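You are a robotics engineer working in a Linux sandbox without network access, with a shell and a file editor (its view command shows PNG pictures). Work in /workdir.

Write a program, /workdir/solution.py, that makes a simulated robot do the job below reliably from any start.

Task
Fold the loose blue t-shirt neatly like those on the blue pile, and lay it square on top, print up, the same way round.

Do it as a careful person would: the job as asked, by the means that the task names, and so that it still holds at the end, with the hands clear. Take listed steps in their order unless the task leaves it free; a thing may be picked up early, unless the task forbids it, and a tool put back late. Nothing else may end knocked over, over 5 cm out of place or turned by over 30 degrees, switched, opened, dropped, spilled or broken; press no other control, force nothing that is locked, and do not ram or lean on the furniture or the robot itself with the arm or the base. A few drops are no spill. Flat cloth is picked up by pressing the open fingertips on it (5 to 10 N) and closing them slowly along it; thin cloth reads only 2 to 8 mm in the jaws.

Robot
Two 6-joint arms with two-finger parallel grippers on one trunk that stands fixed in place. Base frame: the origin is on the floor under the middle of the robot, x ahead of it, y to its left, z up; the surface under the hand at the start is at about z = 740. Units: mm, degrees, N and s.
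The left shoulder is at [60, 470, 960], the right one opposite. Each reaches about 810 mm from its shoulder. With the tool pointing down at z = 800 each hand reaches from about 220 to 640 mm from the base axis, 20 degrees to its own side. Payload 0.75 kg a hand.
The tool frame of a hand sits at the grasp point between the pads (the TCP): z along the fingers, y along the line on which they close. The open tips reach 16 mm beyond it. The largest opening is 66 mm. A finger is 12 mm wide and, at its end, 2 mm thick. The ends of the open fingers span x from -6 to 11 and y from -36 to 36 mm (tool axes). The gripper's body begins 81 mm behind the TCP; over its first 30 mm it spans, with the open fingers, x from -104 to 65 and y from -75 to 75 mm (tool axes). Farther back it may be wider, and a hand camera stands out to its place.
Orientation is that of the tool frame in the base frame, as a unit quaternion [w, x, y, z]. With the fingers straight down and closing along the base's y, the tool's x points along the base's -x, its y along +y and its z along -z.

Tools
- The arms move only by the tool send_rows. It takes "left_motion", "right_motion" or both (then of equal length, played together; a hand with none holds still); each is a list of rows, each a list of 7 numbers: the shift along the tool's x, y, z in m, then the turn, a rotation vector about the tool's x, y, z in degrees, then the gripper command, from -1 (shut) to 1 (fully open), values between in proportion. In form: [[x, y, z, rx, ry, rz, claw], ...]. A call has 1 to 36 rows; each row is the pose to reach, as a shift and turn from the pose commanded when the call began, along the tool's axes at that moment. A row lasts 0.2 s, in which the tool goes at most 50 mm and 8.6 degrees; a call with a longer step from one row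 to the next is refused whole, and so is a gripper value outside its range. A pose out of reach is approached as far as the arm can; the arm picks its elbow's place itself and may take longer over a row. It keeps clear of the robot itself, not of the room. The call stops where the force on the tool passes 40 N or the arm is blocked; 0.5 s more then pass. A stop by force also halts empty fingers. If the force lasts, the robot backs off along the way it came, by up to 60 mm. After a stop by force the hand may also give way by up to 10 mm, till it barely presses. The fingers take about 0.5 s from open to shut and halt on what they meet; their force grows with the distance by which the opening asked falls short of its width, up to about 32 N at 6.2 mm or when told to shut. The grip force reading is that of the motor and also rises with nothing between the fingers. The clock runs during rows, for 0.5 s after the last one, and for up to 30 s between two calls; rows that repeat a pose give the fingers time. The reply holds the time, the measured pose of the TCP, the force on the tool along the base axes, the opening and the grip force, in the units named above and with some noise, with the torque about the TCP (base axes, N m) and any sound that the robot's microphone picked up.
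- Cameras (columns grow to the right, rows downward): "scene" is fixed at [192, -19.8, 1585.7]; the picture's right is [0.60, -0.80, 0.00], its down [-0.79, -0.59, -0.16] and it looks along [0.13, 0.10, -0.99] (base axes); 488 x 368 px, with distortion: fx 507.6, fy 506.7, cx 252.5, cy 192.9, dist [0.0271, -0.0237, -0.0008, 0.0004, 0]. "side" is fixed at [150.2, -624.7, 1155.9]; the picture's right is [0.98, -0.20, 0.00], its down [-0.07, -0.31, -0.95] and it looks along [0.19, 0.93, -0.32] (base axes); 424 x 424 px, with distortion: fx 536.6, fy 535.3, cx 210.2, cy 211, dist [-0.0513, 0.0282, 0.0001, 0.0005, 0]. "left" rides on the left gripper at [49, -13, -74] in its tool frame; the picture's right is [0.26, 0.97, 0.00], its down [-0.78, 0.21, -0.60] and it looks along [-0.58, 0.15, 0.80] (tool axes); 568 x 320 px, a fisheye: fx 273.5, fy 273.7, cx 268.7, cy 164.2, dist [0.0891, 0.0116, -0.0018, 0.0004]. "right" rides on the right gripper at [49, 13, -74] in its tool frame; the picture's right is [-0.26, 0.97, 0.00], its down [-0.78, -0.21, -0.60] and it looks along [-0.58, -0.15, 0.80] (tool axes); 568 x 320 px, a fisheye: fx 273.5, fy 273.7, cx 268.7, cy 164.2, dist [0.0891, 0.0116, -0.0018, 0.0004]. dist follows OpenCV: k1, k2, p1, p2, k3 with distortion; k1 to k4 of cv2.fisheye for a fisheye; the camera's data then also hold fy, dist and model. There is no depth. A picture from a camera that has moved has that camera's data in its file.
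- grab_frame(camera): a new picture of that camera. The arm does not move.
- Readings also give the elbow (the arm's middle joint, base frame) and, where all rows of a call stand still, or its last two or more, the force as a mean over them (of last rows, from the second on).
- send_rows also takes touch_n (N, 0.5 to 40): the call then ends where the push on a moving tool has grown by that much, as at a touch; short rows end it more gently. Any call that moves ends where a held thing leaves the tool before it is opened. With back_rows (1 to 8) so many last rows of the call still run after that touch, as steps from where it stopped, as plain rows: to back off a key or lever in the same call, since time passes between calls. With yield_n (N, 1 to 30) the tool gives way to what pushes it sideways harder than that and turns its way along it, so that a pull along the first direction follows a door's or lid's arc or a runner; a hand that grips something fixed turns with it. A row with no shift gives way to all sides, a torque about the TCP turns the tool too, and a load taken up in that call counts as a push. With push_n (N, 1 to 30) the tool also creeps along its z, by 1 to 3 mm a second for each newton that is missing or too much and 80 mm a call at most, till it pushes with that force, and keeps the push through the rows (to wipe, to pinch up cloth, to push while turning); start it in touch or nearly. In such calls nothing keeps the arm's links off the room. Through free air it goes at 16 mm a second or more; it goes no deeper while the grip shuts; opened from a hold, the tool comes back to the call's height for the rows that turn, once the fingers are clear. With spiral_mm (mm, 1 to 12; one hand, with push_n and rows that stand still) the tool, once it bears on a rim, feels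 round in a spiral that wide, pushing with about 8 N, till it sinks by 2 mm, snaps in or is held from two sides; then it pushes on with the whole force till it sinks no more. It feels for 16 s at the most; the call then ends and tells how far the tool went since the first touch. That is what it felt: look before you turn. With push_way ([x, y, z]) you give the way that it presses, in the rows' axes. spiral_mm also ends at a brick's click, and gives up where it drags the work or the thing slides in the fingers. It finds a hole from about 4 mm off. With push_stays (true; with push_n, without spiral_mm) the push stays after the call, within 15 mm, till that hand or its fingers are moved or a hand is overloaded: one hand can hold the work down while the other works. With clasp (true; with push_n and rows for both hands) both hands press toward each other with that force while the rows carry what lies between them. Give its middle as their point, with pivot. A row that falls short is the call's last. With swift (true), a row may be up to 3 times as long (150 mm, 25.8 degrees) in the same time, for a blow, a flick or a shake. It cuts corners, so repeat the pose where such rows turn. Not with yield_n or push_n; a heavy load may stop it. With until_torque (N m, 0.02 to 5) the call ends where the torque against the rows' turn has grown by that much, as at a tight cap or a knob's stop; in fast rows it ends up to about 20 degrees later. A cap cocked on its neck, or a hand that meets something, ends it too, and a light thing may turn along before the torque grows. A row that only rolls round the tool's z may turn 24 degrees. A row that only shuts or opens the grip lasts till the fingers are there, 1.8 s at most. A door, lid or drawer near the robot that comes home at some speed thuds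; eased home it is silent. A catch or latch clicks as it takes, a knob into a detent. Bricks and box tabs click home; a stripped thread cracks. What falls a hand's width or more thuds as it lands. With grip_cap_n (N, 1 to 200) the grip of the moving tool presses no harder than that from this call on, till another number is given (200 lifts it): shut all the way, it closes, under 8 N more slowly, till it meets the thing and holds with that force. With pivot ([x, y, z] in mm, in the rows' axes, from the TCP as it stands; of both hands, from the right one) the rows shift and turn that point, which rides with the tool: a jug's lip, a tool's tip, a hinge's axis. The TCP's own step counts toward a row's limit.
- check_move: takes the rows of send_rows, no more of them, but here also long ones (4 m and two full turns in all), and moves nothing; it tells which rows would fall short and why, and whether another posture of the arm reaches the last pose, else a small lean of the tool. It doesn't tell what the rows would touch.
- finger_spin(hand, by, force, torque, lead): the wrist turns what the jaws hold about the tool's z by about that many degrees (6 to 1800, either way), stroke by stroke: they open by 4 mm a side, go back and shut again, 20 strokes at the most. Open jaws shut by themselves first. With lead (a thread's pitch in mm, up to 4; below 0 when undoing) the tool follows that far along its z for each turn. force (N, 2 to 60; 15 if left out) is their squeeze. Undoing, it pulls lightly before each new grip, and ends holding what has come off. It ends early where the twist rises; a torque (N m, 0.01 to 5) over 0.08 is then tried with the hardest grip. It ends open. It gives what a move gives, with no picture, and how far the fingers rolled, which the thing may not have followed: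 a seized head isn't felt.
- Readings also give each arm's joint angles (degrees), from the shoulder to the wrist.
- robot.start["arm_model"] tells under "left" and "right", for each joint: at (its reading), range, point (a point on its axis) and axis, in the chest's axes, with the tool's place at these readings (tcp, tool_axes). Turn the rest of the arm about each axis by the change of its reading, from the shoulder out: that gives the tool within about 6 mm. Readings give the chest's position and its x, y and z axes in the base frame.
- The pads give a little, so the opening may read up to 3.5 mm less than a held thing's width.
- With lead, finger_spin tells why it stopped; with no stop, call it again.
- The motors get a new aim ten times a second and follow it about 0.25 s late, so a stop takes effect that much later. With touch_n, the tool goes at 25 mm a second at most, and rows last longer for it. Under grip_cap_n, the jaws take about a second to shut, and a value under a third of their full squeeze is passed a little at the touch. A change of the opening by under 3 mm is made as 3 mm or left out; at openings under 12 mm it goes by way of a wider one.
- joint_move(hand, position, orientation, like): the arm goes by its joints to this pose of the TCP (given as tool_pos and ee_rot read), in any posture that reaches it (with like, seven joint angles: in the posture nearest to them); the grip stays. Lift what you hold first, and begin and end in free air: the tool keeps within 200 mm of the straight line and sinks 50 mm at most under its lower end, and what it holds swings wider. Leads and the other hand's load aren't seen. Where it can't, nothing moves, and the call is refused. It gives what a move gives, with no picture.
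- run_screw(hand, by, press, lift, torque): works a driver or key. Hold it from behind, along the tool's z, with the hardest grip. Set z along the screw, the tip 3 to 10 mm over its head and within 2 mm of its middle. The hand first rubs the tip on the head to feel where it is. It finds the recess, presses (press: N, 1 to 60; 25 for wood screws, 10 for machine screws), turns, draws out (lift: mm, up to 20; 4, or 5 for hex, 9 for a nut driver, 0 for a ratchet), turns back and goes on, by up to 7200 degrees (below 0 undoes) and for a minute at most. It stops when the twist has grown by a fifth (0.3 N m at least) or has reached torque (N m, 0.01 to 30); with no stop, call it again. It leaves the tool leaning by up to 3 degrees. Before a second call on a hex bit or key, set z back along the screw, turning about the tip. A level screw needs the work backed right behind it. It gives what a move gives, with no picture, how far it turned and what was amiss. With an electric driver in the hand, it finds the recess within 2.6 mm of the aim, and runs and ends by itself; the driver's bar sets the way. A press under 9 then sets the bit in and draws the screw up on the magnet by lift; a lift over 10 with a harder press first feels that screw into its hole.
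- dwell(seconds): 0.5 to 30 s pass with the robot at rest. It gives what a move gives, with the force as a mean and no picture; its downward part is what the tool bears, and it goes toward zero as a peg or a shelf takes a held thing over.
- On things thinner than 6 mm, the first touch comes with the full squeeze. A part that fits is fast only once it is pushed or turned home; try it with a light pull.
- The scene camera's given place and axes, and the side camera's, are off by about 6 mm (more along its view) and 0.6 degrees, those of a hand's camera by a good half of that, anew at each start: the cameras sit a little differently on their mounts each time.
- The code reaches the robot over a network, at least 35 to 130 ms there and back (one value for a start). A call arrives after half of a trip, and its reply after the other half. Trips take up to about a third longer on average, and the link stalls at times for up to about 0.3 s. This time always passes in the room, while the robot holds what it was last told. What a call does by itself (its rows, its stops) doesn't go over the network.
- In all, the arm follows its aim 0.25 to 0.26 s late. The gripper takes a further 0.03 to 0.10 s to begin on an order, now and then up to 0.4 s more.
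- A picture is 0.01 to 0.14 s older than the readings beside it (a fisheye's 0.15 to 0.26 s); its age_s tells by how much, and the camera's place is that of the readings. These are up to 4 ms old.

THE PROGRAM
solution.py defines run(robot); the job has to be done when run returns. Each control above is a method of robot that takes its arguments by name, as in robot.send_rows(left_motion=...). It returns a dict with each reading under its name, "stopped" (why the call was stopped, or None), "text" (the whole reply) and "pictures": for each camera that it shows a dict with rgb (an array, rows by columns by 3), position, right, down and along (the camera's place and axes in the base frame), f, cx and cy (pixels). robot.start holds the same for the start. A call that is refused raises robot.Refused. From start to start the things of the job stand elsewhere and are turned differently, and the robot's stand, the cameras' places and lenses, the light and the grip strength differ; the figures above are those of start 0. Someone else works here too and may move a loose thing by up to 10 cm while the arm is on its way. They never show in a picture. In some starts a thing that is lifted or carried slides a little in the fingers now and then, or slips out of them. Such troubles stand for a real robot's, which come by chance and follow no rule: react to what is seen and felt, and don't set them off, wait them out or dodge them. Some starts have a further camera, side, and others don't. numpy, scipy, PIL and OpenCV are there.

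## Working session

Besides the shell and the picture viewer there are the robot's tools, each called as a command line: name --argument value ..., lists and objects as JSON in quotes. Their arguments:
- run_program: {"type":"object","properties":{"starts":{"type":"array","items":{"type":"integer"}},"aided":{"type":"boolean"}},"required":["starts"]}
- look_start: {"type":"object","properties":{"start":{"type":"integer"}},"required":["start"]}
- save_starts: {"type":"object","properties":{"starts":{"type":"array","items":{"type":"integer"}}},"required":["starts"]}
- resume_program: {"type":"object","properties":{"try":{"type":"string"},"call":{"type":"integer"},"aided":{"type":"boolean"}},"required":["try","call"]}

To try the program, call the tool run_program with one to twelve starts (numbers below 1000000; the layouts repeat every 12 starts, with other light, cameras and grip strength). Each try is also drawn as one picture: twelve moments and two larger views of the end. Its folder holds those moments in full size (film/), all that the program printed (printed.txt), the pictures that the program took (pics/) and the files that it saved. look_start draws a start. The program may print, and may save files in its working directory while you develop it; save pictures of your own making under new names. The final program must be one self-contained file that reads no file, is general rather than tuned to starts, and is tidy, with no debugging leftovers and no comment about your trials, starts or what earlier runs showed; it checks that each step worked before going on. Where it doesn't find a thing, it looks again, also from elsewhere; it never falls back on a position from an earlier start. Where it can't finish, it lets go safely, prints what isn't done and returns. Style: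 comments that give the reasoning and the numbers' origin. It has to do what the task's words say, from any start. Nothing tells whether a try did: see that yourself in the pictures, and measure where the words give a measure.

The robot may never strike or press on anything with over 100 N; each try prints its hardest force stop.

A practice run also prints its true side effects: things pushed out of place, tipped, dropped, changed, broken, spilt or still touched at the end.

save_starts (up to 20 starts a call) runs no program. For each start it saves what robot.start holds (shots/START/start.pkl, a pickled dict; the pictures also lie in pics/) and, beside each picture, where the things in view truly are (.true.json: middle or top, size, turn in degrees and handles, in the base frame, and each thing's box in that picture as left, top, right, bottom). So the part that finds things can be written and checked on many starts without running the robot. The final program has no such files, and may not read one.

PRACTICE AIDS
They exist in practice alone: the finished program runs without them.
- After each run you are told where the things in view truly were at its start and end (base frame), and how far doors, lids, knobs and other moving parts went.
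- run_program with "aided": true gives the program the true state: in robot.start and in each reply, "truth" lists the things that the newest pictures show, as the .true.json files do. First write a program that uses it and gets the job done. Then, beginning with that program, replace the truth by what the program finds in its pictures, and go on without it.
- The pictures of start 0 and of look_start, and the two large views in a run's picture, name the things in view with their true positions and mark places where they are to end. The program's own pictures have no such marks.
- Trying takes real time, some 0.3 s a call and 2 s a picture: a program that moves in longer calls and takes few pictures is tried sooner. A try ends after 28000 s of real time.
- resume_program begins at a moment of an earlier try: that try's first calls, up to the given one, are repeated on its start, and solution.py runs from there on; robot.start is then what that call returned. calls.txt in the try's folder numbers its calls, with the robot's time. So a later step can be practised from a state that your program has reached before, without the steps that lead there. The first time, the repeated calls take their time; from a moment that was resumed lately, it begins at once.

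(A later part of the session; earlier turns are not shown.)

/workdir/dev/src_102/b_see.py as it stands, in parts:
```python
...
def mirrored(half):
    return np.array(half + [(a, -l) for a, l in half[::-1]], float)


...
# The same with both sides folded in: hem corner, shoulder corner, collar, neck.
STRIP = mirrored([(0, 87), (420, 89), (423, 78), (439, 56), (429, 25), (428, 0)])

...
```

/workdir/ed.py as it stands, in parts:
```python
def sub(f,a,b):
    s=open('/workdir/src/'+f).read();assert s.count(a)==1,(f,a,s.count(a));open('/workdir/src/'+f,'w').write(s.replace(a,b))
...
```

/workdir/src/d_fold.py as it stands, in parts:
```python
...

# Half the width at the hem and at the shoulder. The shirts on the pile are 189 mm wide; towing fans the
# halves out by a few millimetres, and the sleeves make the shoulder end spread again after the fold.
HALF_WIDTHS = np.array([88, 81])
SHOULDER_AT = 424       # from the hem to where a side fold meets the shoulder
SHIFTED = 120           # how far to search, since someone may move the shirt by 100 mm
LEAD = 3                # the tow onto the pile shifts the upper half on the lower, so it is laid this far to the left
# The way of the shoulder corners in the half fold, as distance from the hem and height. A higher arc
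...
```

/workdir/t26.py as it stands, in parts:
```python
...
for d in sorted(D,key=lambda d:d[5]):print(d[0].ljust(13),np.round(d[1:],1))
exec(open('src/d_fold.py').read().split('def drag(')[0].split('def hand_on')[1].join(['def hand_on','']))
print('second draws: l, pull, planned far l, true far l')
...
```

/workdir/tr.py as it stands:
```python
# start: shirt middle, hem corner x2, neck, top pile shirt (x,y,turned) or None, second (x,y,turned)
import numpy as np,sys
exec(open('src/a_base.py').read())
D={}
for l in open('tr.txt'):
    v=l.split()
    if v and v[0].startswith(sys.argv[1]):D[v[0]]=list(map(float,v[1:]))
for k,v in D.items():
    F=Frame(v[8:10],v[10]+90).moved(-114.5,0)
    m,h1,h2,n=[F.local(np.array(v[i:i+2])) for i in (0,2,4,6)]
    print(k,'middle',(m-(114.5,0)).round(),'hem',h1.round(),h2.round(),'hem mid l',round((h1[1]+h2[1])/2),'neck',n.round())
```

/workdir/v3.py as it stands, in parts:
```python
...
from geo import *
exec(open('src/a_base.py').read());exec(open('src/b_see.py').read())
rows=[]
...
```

run_program --starts '[252,253,254,255,256,257,258,259,260,261,262,263]' --aided false

```text
start 252: the program ran to its end; ended at 192 s after 134 calls; force stops 0; side effects: none; picture: runs/102_start252/film.png
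truly, at the start (base frame, mm): blue t-shirt middle [457.0, -1.0, 742.0], its own corners (two of the hem, then the upper outer ends) [[304.0, -242.0, 742.0], [180.0, 67.0, 742.0], [469.0, 276.0, 743.0], [657.0, -192.0, 743.0]], the middle of its top edge [645.0, 75.0, 742.0], 100% lying open; folded blue t-shirt middle [363.0, 419.0, 792.0], turned -88.0 degrees; folded blue t-shirt middle [376.0, 420.0, 771.0], turned -87.0 degrees; folded blue t-shirt middle [369.0, 423.0, 750.0], turned -90.0 degrees
truly, at the end (base frame, mm): blue t-shirt middle [355.0, 429.0, 815.0], its own corners (two of the hem, then the upper outer ends) [[443.0, 501.0, 808.0], [452.0, 346.0, 809.0], [384.0, 472.0, 820.0], [350.0, 441.0, 807.0]], the middle of its top edge [461.0, 443.0, 807.0], 26% lying open; folded blue t-shirt middle [363.0, 419.0, 792.0], turned -88.0 degrees; folded blue t-shirt middle [376.0, 420.0, 771.0], turned -87.0 degrees; folded blue t-shirt middle [369.0, 423.0, 750.0], turned -90.0 degrees

start 253: the program ran to its end; ended at 209 s after 142 calls; force stops 0; side effects: none; picture: runs/102_start253/film.png
truly, at the start (base frame, mm): blue t-shirt middle [432.0, 64.0, 742.0], its own corners (two of the hem, then the upper outer ends) [[191.0, -89.0, 742.0], [211.0, 244.0, 742.0], [562.0, 309.0, 743.0], [532.0, -195.0, 743.0]], the middle of its top edge [635.0, 52.0, 742.0], 100% lying open; folded blue t-shirt middle [372.0, 536.0, 792.0], turned -116.0 degrees; folded blue t-shirt middle [379.0, 533.0, 771.0], turned -115.0 degrees; folded blue t-shirt middle [376.0, 541.0, 750.0], turned -117.0 degrees
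truly, at the end (base frame, mm): blue t-shirt middle [375.0, 536.0, 815.0], its own corners (two of the hem, then the upper outer ends) [[477.0, 550.0, 813.0], [422.0, 416.0, 806.0], [397.0, 543.0, 814.0], [387.0, 526.0, 807.0]], the middle of its top edge [478.0, 490.0, 803.0], 29% lying open; folded blue t-shirt middle [373.0, 536.0, 792.0], turned -116.0 degrees; folded blue t-shirt middle [379.0, 533.0, 771.0], turned -115.0 degrees; folded blue t-shirt middle [376.0, 541.0, 750.0], turned -117.0 degrees

start 254: the program ran to its end; ended at 197 s after 136 calls; force stops 0; side effects: none; picture: runs/102_start254/film.png
truly, at the start (base frame, mm): blue t-shirt middle [458.0, 92.0, 742.0], its own corners (two of the hem, then the upper outer ends) [[243.0, -95.0, 742.0], [212.0, 236.0, 742.0], [549.0, 354.0, 743.0], [596.0, -148.0, 743.0]], the middle of its top edge [660.0, 111.0, 742.0], 100% lying open; folded blue t-shirt middle [398.0, 500.0, 792.0], turned -115.0 degrees; folded blue t-shirt middle [405.0, 496.0, 771.0], turned -113.0 degrees; folded blue t-shirt middle [401.0, 505.0, 750.0], turned -116.0 degrees
truly, at the end (base frame, mm): blue t-shirt middle [402.0, 494.0, 816.0], its own corners (two of the hem, then the upper outer ends) [[501.0, 513.0, 809.0], [450.0, 374.0, 805.0], [455.0, 529.0, 821.0], [415.0, 498.0, 809.0]], the middle of its top edge [505.0, 462.0, 803.0], 27% lying open; folded blue t-shirt middle [399.0, 500.0, 792.0], turned -115.0 degrees; folded blue t-shirt middle [401.0, 505.0, 750.0], turned -116.0 degrees

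start 255: the program ran to its end; ended at 201 s after 140 calls; force stops 0; side effects: none; picture: runs/102_start255/film.png
truly, at the start (base frame, mm): blue t-shirt middle [438.0, 28.0, 742.0], its own corners (two of the hem, then the upper outer ends) [[197.0, -123.0, 742.0], [218.0, 209.0, 742.0], [569.0, 273.0, 743.0], [537.0, -231.0, 743.0]], the middle of its top edge [641.0, 16.0, 742.0], 100% lying open
truly, at the end (base frame, mm): blue t-shirt middle [361.0, 505.0, 815.0], its own corners (two of the hem, then the upper outer ends) [[469.0, 536.0, 809.0], [410.0, 400.0, 808.0], [407.0, 525.0, 815.0], [364.0, 520.0, 810.0]], the middle of its top edge [460.0, 453.0, 804.0], 27% lying open; folded blue t-shirt middle [380.0, 503.0, 792.0], turned -115.0 degrees; folded blue t-shirt middle [384.0, 500.0, 771.0], turned -113.0 degrees; folded blue t-shirt middle [380.0, 510.0, 750.0], turned -116.0 degrees

start 256: the program ran to its end; ended at 210 s after 141 calls; force stops 1, the hardest at 43 N; side effects: none; picture: runs/102_start256/film.png
truly, at the start (base frame, mm): blue t-shirt middle [451.0, 41.0, 742.0], its own corners (two of the hem, then the upper outer ends) [[212.0, -115.0, 742.0], [228.0, 218.0, 742.0], [578.0, 287.0, 743.0], [554.0, -217.0, 743.0]], the middle of its top edge [654.0, 31.0, 742.0], 100% lying open; folded blue t-shirt middle [339.0, 468.0, 792.0], turned -106.0 degrees; folded blue t-shirt middle [347.0, 460.0, 771.0], turned -105.0 degrees; folded blue t-shirt middle [342.0, 469.0, 750.0], turned -108.0 degrees
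truly, at the end (base frame, mm): blue t-shirt middle [331.0, 469.0, 816.0], its own corners (two of the hem, then the upper outer ends) [[440.0, 486.0, 811.0], [406.0, 366.0, 808.0], [342.0, 474.0, 822.0], [324.0, 483.0, 814.0]], the middle of its top edge [434.0, 435.0, 809.0], 26% lying open; folded blue t-shirt middle [342.0, 468.0, 792.0], turned -106.0 degrees; folded blue t-shirt middle [346.0, 460.0, 771.0], turned -105.0 degrees; folded blue t-shirt middle [341.0, 469.0, 750.0], turned -108.0 degrees

start 257: the program ran to its end; ended at 206 s after 150 calls; force stops 0; side effects: none; picture: runs/102_start257/film.png
truly, at the start (base frame, mm): blue t-shirt middle [446.0, -66.0, 742.0], its own corners (two of the hem, then the upper outer ends) [[228.0, -250.0, 742.0], [202.0, 82.0, 742.0], [540.0, 195.0, 743.0], [580.0, -308.0, 743.0]], the middle of its top edge [648.0, -50.0, 742.0], 100% lying open; folded blue t-shirt middle [394.0, 393.0, 792.0], turned -90.0 degrees; folded blue t-shirt middle [407.0, 392.0, 771.0], turned -89.0 degrees; folded blue t-shirt middle [399.0, 396.0, 750.0], turned -91.0 degrees
truly, at the end (base frame, mm): blue t-shirt middle [380.0, 390.0, 816.0], its own corners (two of the hem, then the upper outer ends) [[466.0, 465.0, 809.0], [469.0, 319.0, 809.0], [376.0, 380.0, 807.0], [408.0, 364.0, 815.0]], the middle of its top edge [491.0, 392.0, 804.0], 26% lying open; folded blue t-shirt middle [395.0, 393.0, 792.0], turned -90.0 degrees; folded blue t-shirt middle [407.0, 392.0, 771.0], turned -89.0 degrees; folded blue t-shirt middle [399.0, 396.0, 750.0], turned -91.0 degrees

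start 258: the program ran to its end; ended at 199 s after 133 calls; force stops 0; side effects: none; picture: runs/102_start258/film.png
truly, at the start (base frame, mm): blue t-shirt middle [444.0, -66.0, 742.0], its own corners (two of the hem, then the upper outer ends) [[216.0, -238.0, 742.0], [209.0, 95.0, 742.0], [553.0, 189.0, 743.0], [565.0, -316.0, 743.0]], the middle of its top edge [647.0, -62.0, 742.0], 100% lying open; folded blue t-shirt middle [398.0, 495.0, 792.0], turned -70.0 degrees; folded blue t-shirt middle [409.0, 496.0, 771.0], turned -69.0 degrees
truly, at the end (base frame, mm): blue t-shirt middle [387.0, 493.0, 817.0], its own corners (two of the hem, then the upper outer ends) [[444.0, 572.0, 811.0], [499.0, 455.0, 807.0], [383.0, 478.0, 807.0], [431.0, 476.0, 819.0]], the middle of its top edge [478.0, 549.0, 804.0], 27% lying open; folded blue t-shirt middle [398.0, 495.0, 792.0], turned -70.0 degrees; folded blue t-shirt middle [409.0, 496.0, 771.0], turned -69.0 degrees; folded blue t-shirt middle [402.0, 501.0, 750.0], turned -72.0 degrees

start 259: the program ran to its end; ended at 198 s after 132 calls; force stops 0; side effects: none; picture: runs/102_start259/film.png
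truly, at the start (base frame, mm): blue t-shirt middle [430.0, 40.0, 742.0], its own corners (two of the hem, then the upper outer ends) [[189.0, -111.0, 742.0], [210.0, 221.0, 742.0], [561.0, 285.0, 743.0], [528.0, -219.0, 743.0]], the middle of its top edge [633.0, 28.0, 742.0], 100% lying open; folded blue t-shirt middle [377.0, 409.0, 792.0], turned -80.0 degrees; folded blue t-shirt middle [389.0, 415.0, 771.0], turned -79.0 degrees; folded blue t-shirt middle [382.0, 419.0, 750.0], turned -82.0 degrees
truly, at the end (base frame, mm): blue t-shirt middle [380.0, 411.0, 815.0], its own corners (two of the hem, then the upper outer ends) [[462.0, 486.0, 808.0], [500.0, 329.0, 792.0], [378.0, 442.0, 819.0], [375.0, 395.0, 807.0]], the middle of its top edge [481.0, 443.0, 810.0], 29% lying open; folded blue t-shirt middle [378.0, 409.0, 792.0], turned -80.0 degrees; folded blue t-shirt middle [389.0, 415.0, 771.0], turned -79.0 degrees; folded blue t-shirt middle [382.0, 419.0, 750.0], turned -82.0 degrees

start 260: the program ran to its end; ended at 207 s after 143 calls; force stops 0; side effects: none; picture: runs/102_start260/film.png
truly, at the start (base frame, mm): blue t-shirt middle [428.0, -39.0, 742.0], its own corners (two of the hem, then the upper outer ends) [[205.0, -217.0, 742.0], [188.0, 115.0, 742.0], [530.0, 219.0, 743.0], [556.0, -285.0, 743.0]], the middle of its top edge [631.0, -28.0, 742.0], 100% lying open; folded blue t-shirt middle [408.0, 385.0, 792.0], turned -69.0 degrees; folded blue t-shirt middle [419.0, 384.0, 771.0], turned -67.0 degrees; folded blue t-shirt middle [412.0, 388.0, 750.0], turned -70.0 degrees
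truly, at the end (base frame, mm): blue t-shirt middle [403.0, 386.0, 816.0], its own corners (two of the hem, then the upper outer ends) [[460.0, 489.0, 809.0], [506.0, 355.0, 808.0], [412.0, 367.0, 807.0], [450.0, 358.0, 824.0]], the middle of its top edge [499.0, 435.0, 804.0], 26% lying open; folded blue t-shirt middle [409.0, 385.0, 792.0], turned -68.0 degrees; folded blue t-shirt middle [419.0, 384.0, 771.0], turned -67.0 degrees; folded blue t-shirt middle [412.0, 388.0, 750.0], turned -70.0 degrees

start 261: the program ran to its end; ended at 199 s after 139 calls; force stops 0; side effects: none; picture: runs/102_start261/film.png
truly, at the start (base frame, mm): blue t-shirt middle [451.0, 53.0, 742.0], its own corners (two of the hem, then the upper outer ends) [[223.0, -119.0, 742.0], [216.0, 214.0, 742.0], [560.0, 308.0, 743.0], [572.0, -197.0, 742.0]], the middle of its top edge [654.0, 57.0, 742.0], 100% lying open; folded blue t-shirt middle [388.0, 442.0, 792.0], turned -79.0 degrees; folded blue t-shirt middle [400.0, 447.0, 771.0], turned -77.0 degrees; folded blue t-shirt middle [393.0, 452.0, 750.0], turned -80.0 degrees
truly, at the end (base frame, mm): blue t-shirt middle [378.0, 440.0, 816.0], its own corners (two of the hem, then the upper outer ends) [[468.0, 518.0, 808.0], [479.0, 371.0, 808.0], [388.0, 470.0, 814.0], [369.0, 436.0, 807.0]], the middle of its top edge [486.0, 453.0, 810.0], 26% lying open; folded blue t-shirt middle [389.0, 442.0, 792.0], turned -78.0 degrees; folded blue t-shirt middle [400.0, 447.0, 771.0], turned -77.0 degrees; folded blue t-shirt middle [393.0, 452.0, 750.0], turned -80.0 degrees

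start 262: the program ran to its end; ended at 219 s after 141 calls; force stops 0; side effects: none; picture: runs/102_start262/film.png
truly, at the start (base frame, mm): blue t-shirt middle [460.0, 68.0, 742.0], its own corners (two of the hem, then the upper outer ends) [[231.0, -102.0, 742.0], [226.0, 231.0, 742.0], [569.0, 321.0, 742.0], [579.0, -182.0, 743.0]], the middle of its top edge [663.0, 71.0, 742.0], 100% lying open; folded blue t-shirt middle [371.0, 412.0, 792.0], turned -70.0 degrees; folded blue t-shirt middle [382.0, 412.0, 771.0], turned -68.0 degrees; folded blue t-shirt middle [374.0, 416.0, 750.0], turned -71.0 degrees
truly, at the end (base frame, mm): blue t-shirt middle [356.0, 413.0, 815.0], its own corners (two of the hem, then the upper outer ends) [[416.0, 502.0, 808.0], [468.0, 368.0, 808.0], [356.0, 441.0, 816.0], [375.0, 415.0, 807.0]], the middle of its top edge [458.0, 460.0, 804.0], 27% lying open; folded blue t-shirt middle [373.0, 412.0, 792.0], turned -69.0 degrees; folded blue t-shirt middle [382.0, 412.0, 771.0], turned -68.0 degrees; folded blue t-shirt middle [375.0, 416.0, 750.0], turned -71.0 degrees

start 263: the program ran to its end; ended at 206 s after 142 calls; force stops 0; side effects: none; picture: runs/102_start263/film.png
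truly, at the start (base frame, mm): blue t-shirt middle [437.0, 20.0, 742.0], its own corners (two of the hem, then the upper outer ends) [[199.0, -137.0, 742.0], [213.0, 196.0, 742.0], [563.0, 267.0, 743.0], [541.0, -237.0, 743.0]], the middle of its top edge [640.0, 11.0, 742.0], 100% lying open; folded blue t-shirt middle [344.0, 496.0, 792.0], turned -64.0 degrees; folded blue t-shirt middle [354.0, 495.0, 771.0], turned -63.0 degrees; folded blue t-shirt middle [346.0, 497.0, 750.0], turned -66.0 degrees
truly, at the end (base frame, mm): blue t-shirt middle [335.0, 494.0, 815.0], its own corners (two of the hem, then the upper outer ends) [[390.0, 587.0, 808.0], [444.0, 474.0, 808.0], [344.0, 536.0, 811.0], [357.0, 486.0, 807.0]], the middle of its top edge [437.0, 535.0, 804.0], 27% lying open; folded blue t-shirt middle [345.0, 496.0, 792.0], turned -64.0 degrees; folded blue t-shirt middle [354.0, 495.0, 771.0], turned -63.0 degrees; folded blue t-shirt middle [346.0, 497.0, 750.0], turned -66.0 degrees
```

```bash
cd /workdir; cat >> tr.txt <<'E'
102_252 355 429 443 501 452 346 461 443 363 419 -88
102_253 375 536 477 550 422 416 478 490 373 536 -116
102_254 402 494 501 513 450 374 505 462 399 500 -115
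102_255 361 505 469 536 410 400 460 453 380 503 -115
102_256 331 469 440 486 406 366 434 435 342 468 -106
102_257 380 390 466 465 469 319 491 392 395 393 -90
102_258 387 493 444 572 499 455 478 549 398 495 -70
102_259 380 411 462 486 500 329 481 443 378 409 -80
102_260 403 386 460 489 506 355 499 435 409 385 -68
102_261 378 440 468 518 479 371 486 453 389 442 -78
102_262 356 413 416 502 468 368 458 460 373 412 -69
102_263 335 494 390 587 444 474 437 535 345 496 -64
E
python tr.py 102; python e3.py 102; for r in runs/102_*; do echo $r $(cat $r/printed.txt); done; python f6.py 102 | tail -14
```

```text
102_252 middle [-8. 10.] hem [197.  79.] [201. -76.] hem mid l 2 neck [213.  21.]
102_253 middle [2. 1.] hem [202.  58.] [211. -86.] hem mid l -14 neck [229.   5.]
102_254 middle [ 5. -4.] hem [201.  55.] [214. -93.] hem mid l -19 neck [227.  10.]
102_255 middle [-18.  -6.] hem [181.  68.] [185. -81.] hem mid l -7 neck [208. -12.]
102_256 middle [-11.  -2.] hem [204.  44.] [204. -80.] hem mid l -18 neck [212.  -6.]
102_257 middle [-15.  -3.] hem [186.  72.] [188. -74.] hem mid l -1 neck [210.  -1.]
102_258 middle [-11.   2.] hem [184.  57.] [196. -72.] hem mid l -8 neck [208.  23.]
102_259 middle [2. 2.] hem [211.  61.] [ 221. -100.] hem mid l -19 neck [222.  16.]
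102_260 middle [-5.  3.] hem [201.  77.] [193. -64.] hem mid l 7 neck [217.  13.]
102_261 middle [-11.   0.] hem [208.  58.] [188. -88.] hem mid l -15 neck [212.  -9.]
102_262 middle [-16.   7.] hem [187.  69.] [187. -75.] hem mid l -3 neck [211.  14.]
102_263 middle [-10.   3.] hem [195.  62.] [194. -63.] hem mid l -1 neck [214.  -5.]
102_start252 near 2.0 left [88, 95, 106] 107.0 right [85, 85, 87] 94.0 width 201.0
102_start253 near 14.0 left [87, 89, 94] 94.0 right [92, 96, 104] 106.0 width 200.0
102_start254 near 8.0 left [80, 83, 92] 93.0 right [96, 100, 109] 112.0 width 205.0
102_start255 near -6.0 left [88, 94, 98] 100.0 right [102, 110, 113] 115.0 width 215.0
102_start256 near -4.0 left [95, 96, 101] 102.0 right [90, 96, 98] 99.0 width 201.0
102_start257 near -8.0 left [87, 87, 88] 89.0 right [95, 99, 100] 100.0 width 189.0
102_start258 near -0.0 left [95, 102, 108] 109.0 right [91, 103, 108] 111.0 width 220.0
102_start259 near 8.0 left [84, 95, 100] 102.0 right [88, 98, 109] 114.0 width 216.0
102_start260 near -2.0 left [84, 91, 98] 100.0 right [80, 90, 92] 94.0 width 194.0
102_start261 near -4.0 left [92, 98, 95] 102.0 right [87, 95, 103] 105.0 width 207.0
102_start262 near -2.0 left [90, 98, 103] 104.0 right [89, 88, 87] 92.0 width 196.0
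102_start263 near -0.0 left [90, 97, 101] 102.0 right [89, 96, 99] 100.0 width 202.0
runs/102_start252
runs/102_start253
runs/102_start254
runs/102_start255
runs/102_start256
runs/102_start257
runs/102_start258
runs/102_start259
runs/102_start260
runs/102_start261
runs/102_start262
runs/102_start263
102_start252 [1.04 0.91 0.91 0.78 0.7  2.  ] [110, 87, 56]
102_start253 [1.08 0.98 0.9  0.8  0.68 2.  ] [104, 100, 74]
102_start254 [1.03 0.92 0.84 0.72 0.61 2.  ] [99, 96, 63]
102_start255 [1.08 0.9  0.94 0.66 0.65 2.  ] [134, 102, 64]
102_start256 [1.01 0.93 0.97 0.79 0.79 2.  ] [126, 99, 62]
102_start257 [1.09 0.93 0.82 0.7  0.7  2.  ] [108, 86, 42]
102_start258 [1.11 0.88 0.9  0.83 0.78 2.  ] [124, 111, 68]
102_start259 [1.02 0.98 0.87 0.75 0.67 2.  ] [124, 111, 78]
102_start260 [1.07 0.91 0.88 0.7  0.66 2.  ] [116, 108, 69]
102_start261 [1.05 0.84 0.88 0.82 0.71 2.  ] [105, 92, 58]
102_start262 [0.98 0.85 0.86 0.76 0.73 2.  ] [98, 80, 42]
102_start263 [1.05 0.93 0.96 0.85 0.88 2.  ] [117, 100, 63]
102 half round over draw1 end n [1.05 0.91 0.89 0.76 0.71 2.  ] min [0.98 0.84 0.82 0.66 0.61 2.  ] 
```

View /workdir/m.png

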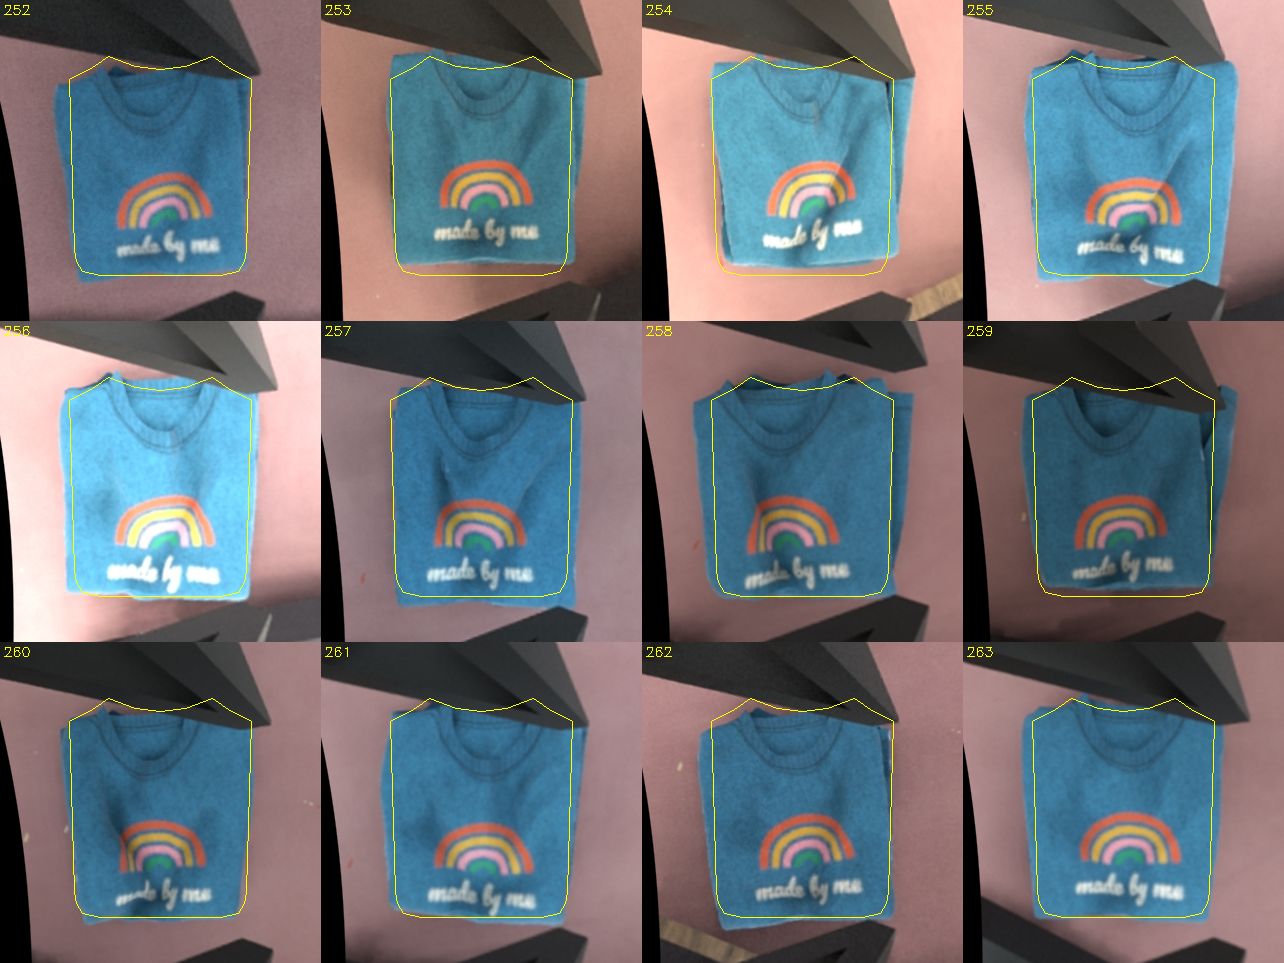

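```bash
cd /workdir; python z1.py 102 254 258 259; cp m1.png m2.png; python z3.py 102 254 258 259 255
```

```text
254 ['077_scene.png', '084_scene.png', '092_scene.png', '100_scene.png'] [405. -36.   0.] 184.0
258 ['074_scene.png', '081_scene.png', '089_scene.png', '097_scene.png'] [427. -19.   0.] 188.0
259 ['073_scene.png', '080_scene.png', '089_scene.png', '097_scene.png'] [425. -10.   0.] 171.0
255 ['082_scene.png', '087_scene.png', '095_scene.png', '103_scene.png'] [407.  22.   0.] 176.0
```

View /workdir/m2.png

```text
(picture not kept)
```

View /workdir/m1.png

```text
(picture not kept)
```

```bash
cd /workdir; cmp solution.py dev/solution_102.py && echo same; cat mk.py; cat src/f_run.py; ls runs/100_start237; cat runs/100_start237/ck_held.txt | head -c 600; grep -n "CHECK" runs/100_start23[27]/log.txt runs/099_start219/log.txt
```

```text
same
import sys,pickle,glob,os
keys={tuple(pickle.load(open(f,'rb'))['left_tool_pos']):int(f.split('/')[1]) for f in glob.glob('shots/*/start.pkl')}
fs=sorted(glob.glob('src/[a-z]_*.py'))
src=''.join(open(f).read() for f in fs)
if sys.argv[1:]==['final']:
    src=''.join(l for l in src.splitlines(True) if '#DEV' not in l)
else:
    src+=open('src/dev.py').read()+f"KEYS={keys!r}\n"+'CKS=['+','.join(open(f).read() for q in open('cks.txt').read().split() for f in sorted(glob.glob(f'runs/{q}*/ck_*.txt')))+']\n'+''.join(open('src/'+a+'.py').read()+'\n' for a in sys.argv[1:])
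import re
src=re.sub(r'\n+# -----',r'\n\n\n# -----',src)
open('solution.py','w').write(src);compile(src,'s','exec')


# ----------------------------------------------------------------- the job

def persist(arms, step, *known):
    """Each step begins by looking, and checks what it sees. So after trouble it can let go and begin again."""
    for tries in range(3):
        try:
            return step(arms, *known)
        except Trouble:
            trouble = __import__('sys').exc_info()[1]  #DEV
            log('TROUBLE', step.__name__, trouble)  #DEV
            if tries == 2:
                raise
            arms.clear()


def run(robot):
    robot = count(robot)  #DEV
    arms = Arms(robot)
    undone = 'folded and laid on the pile'
    try:
        arms.park()
        side, frame, lies = persist(arms, fold_first_side)
        frame = persist(arms, fold_second_side, side, frame, lies)
        frame = persist(arms, fold_in_half, frame)
        frame, mark = persist(arms, find_mark, frame)
        MARK[0] = mark  #DEV
        undone = 'laid on the pile'
        pile = persist(arms, find_pile)
        frame = persist(arms, turn_round, frame, pile)
        check('tow', arms, frame, pile, mark)  #DEV
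        pile, view, seen = persist(arms, tow_onto, frame, pile)
        undone = 'laid square with the pile'
        check('square', arms, pile, view, seen, mark)  #DEV
        draw_square(arms, pile, view, seen, mark)
    except (Trouble, robot.Refused) as trouble:
        print(f'The shirt is not {undone}: {trouble}')
    try:
        arms.clear()
    except (Trouble, robot.Refused) as trouble:
        print(f'The hands are not parked: {trouble}')
calls.txt
ck_held.txt
ck_square.txt
ck_tow.txt
film
film.png
log.txt
pics
printed.txt
solution.py
('L', [('V', 'held'), ('V', 105), ('D', {'left': ('L', [('A', [475.74724946829457, 153.32713396759348, 733.5637589288333]), ('R', [-0.11313425342872778, 0.9929665985475224, -0.03467515770088282, 0.003950735185605642]), ('V', 0)]), 'right': ('L', [('A', [300.0, -540.0, 995.0]), ('R', [-0.42261826174069944, 0.9063077870366499, 6.938893903907228e-17, 9.71445146547012e-17]), ('V', 34)])}), ('A', [-5.568269333622311, 5.865737470657294, 0.0]), ('L', [('S', ('D', {'hand': ('V', 'left'), 'outline': ('A', [[-7.0, 55.0], [-6.0, 55.0], [-5.0, 54.0], [-5.0, 53.0], [-5.0, 52.0], [-5.0, 51.0], [-6.0, 50.0],runs/100_start232/log.txt:108:CHECK tow 81
runs/100_start232/log.txt:134:CHECK held 101
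runs/100_start232/log.txt:136:CHECK square 103
runs/100_start237/log.txt:115:CHECK tow 88
runs/100_start237/log.txt:139:CHECK held 105
runs/100_start237/log.txt:141:CHECK square 107
runs/099_start219/log.txt:109:CHECK tow 84
runs/099_start219/log.txt:135:CHECK held 104
runs/099_start219/log.txt:137:CHECK square 106
```

```bash
cd /workdir; cat > /tmp/e.py <<'E'
from ed import *
sub('d_fold.py','LEAD = 3  ','LEAD = 9  ')
sub('d_fold.py','''# Half the width at the hem and at the shoulder. The shirts on the pile are 189 mm wide; towing fans the
# halves out by a few millimetres, and the sleeves make the shoulder end spread again after the fold.
HALF_WIDTHS = np.array([88, 81])
''','''# Half the width at the hem and at the shoulder. The shirts on the pile are 189 mm wide, and the sleeves make the
# shoulder end spread again to about that. The hem end stays narrower, and so hidden when towing fans the halves out.
HALF_WIDTHS = np.array([84, 81])
''')
sub('b_see.py','STRIP = mirrored([(0, 87),','STRIP = mirrored([(0, 84),')
E
PYTHONPATH=. python /tmp/e.py; python mk.py final; diff dev/solution_102.py solution.py; awk 'length>120' solution.py; python -c "exec(open('solution.py').read())" && cp solution.py dev/solution_103.py; rm -rf dev/src_103; cp -r src dev/src_103
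```

```text
258c258
< STRIP = mirrored([(0, 87), (420, 89), (423, 78), (439, 56), (429, 25), (428, 0)])
---
> STRIP = mirrored([(0, 84), (420, 89), (423, 78), (439, 56), (429, 25), (428, 0)])
647,649c647,649
< # Half the width at the hem and at the shoulder. The shirts on the pile are 189 mm wide; towing fans the
< # halves out by a few millimetres, and the sleeves make the shoulder end spread again after the fold.
< HALF_WIDTHS = np.array([88, 81])
---
> # Half the width at the hem and at the shoulder. The shirts on the pile are 189 mm wide, and the sleeves make the
> # shoulder end spread again to about that. The hem end stays narrower, and so hidden when towing fans the halves out.
> HALF_WIDTHS = np.array([84, 81])
652c652
< LEAD = 3                # the tow onto the pile shifts the upper half on the lower, so it is laid this far to the left
---
> LEAD = 9                # the tow onto the pile shifts the upper half on the lower, so it is laid this far to the left
```

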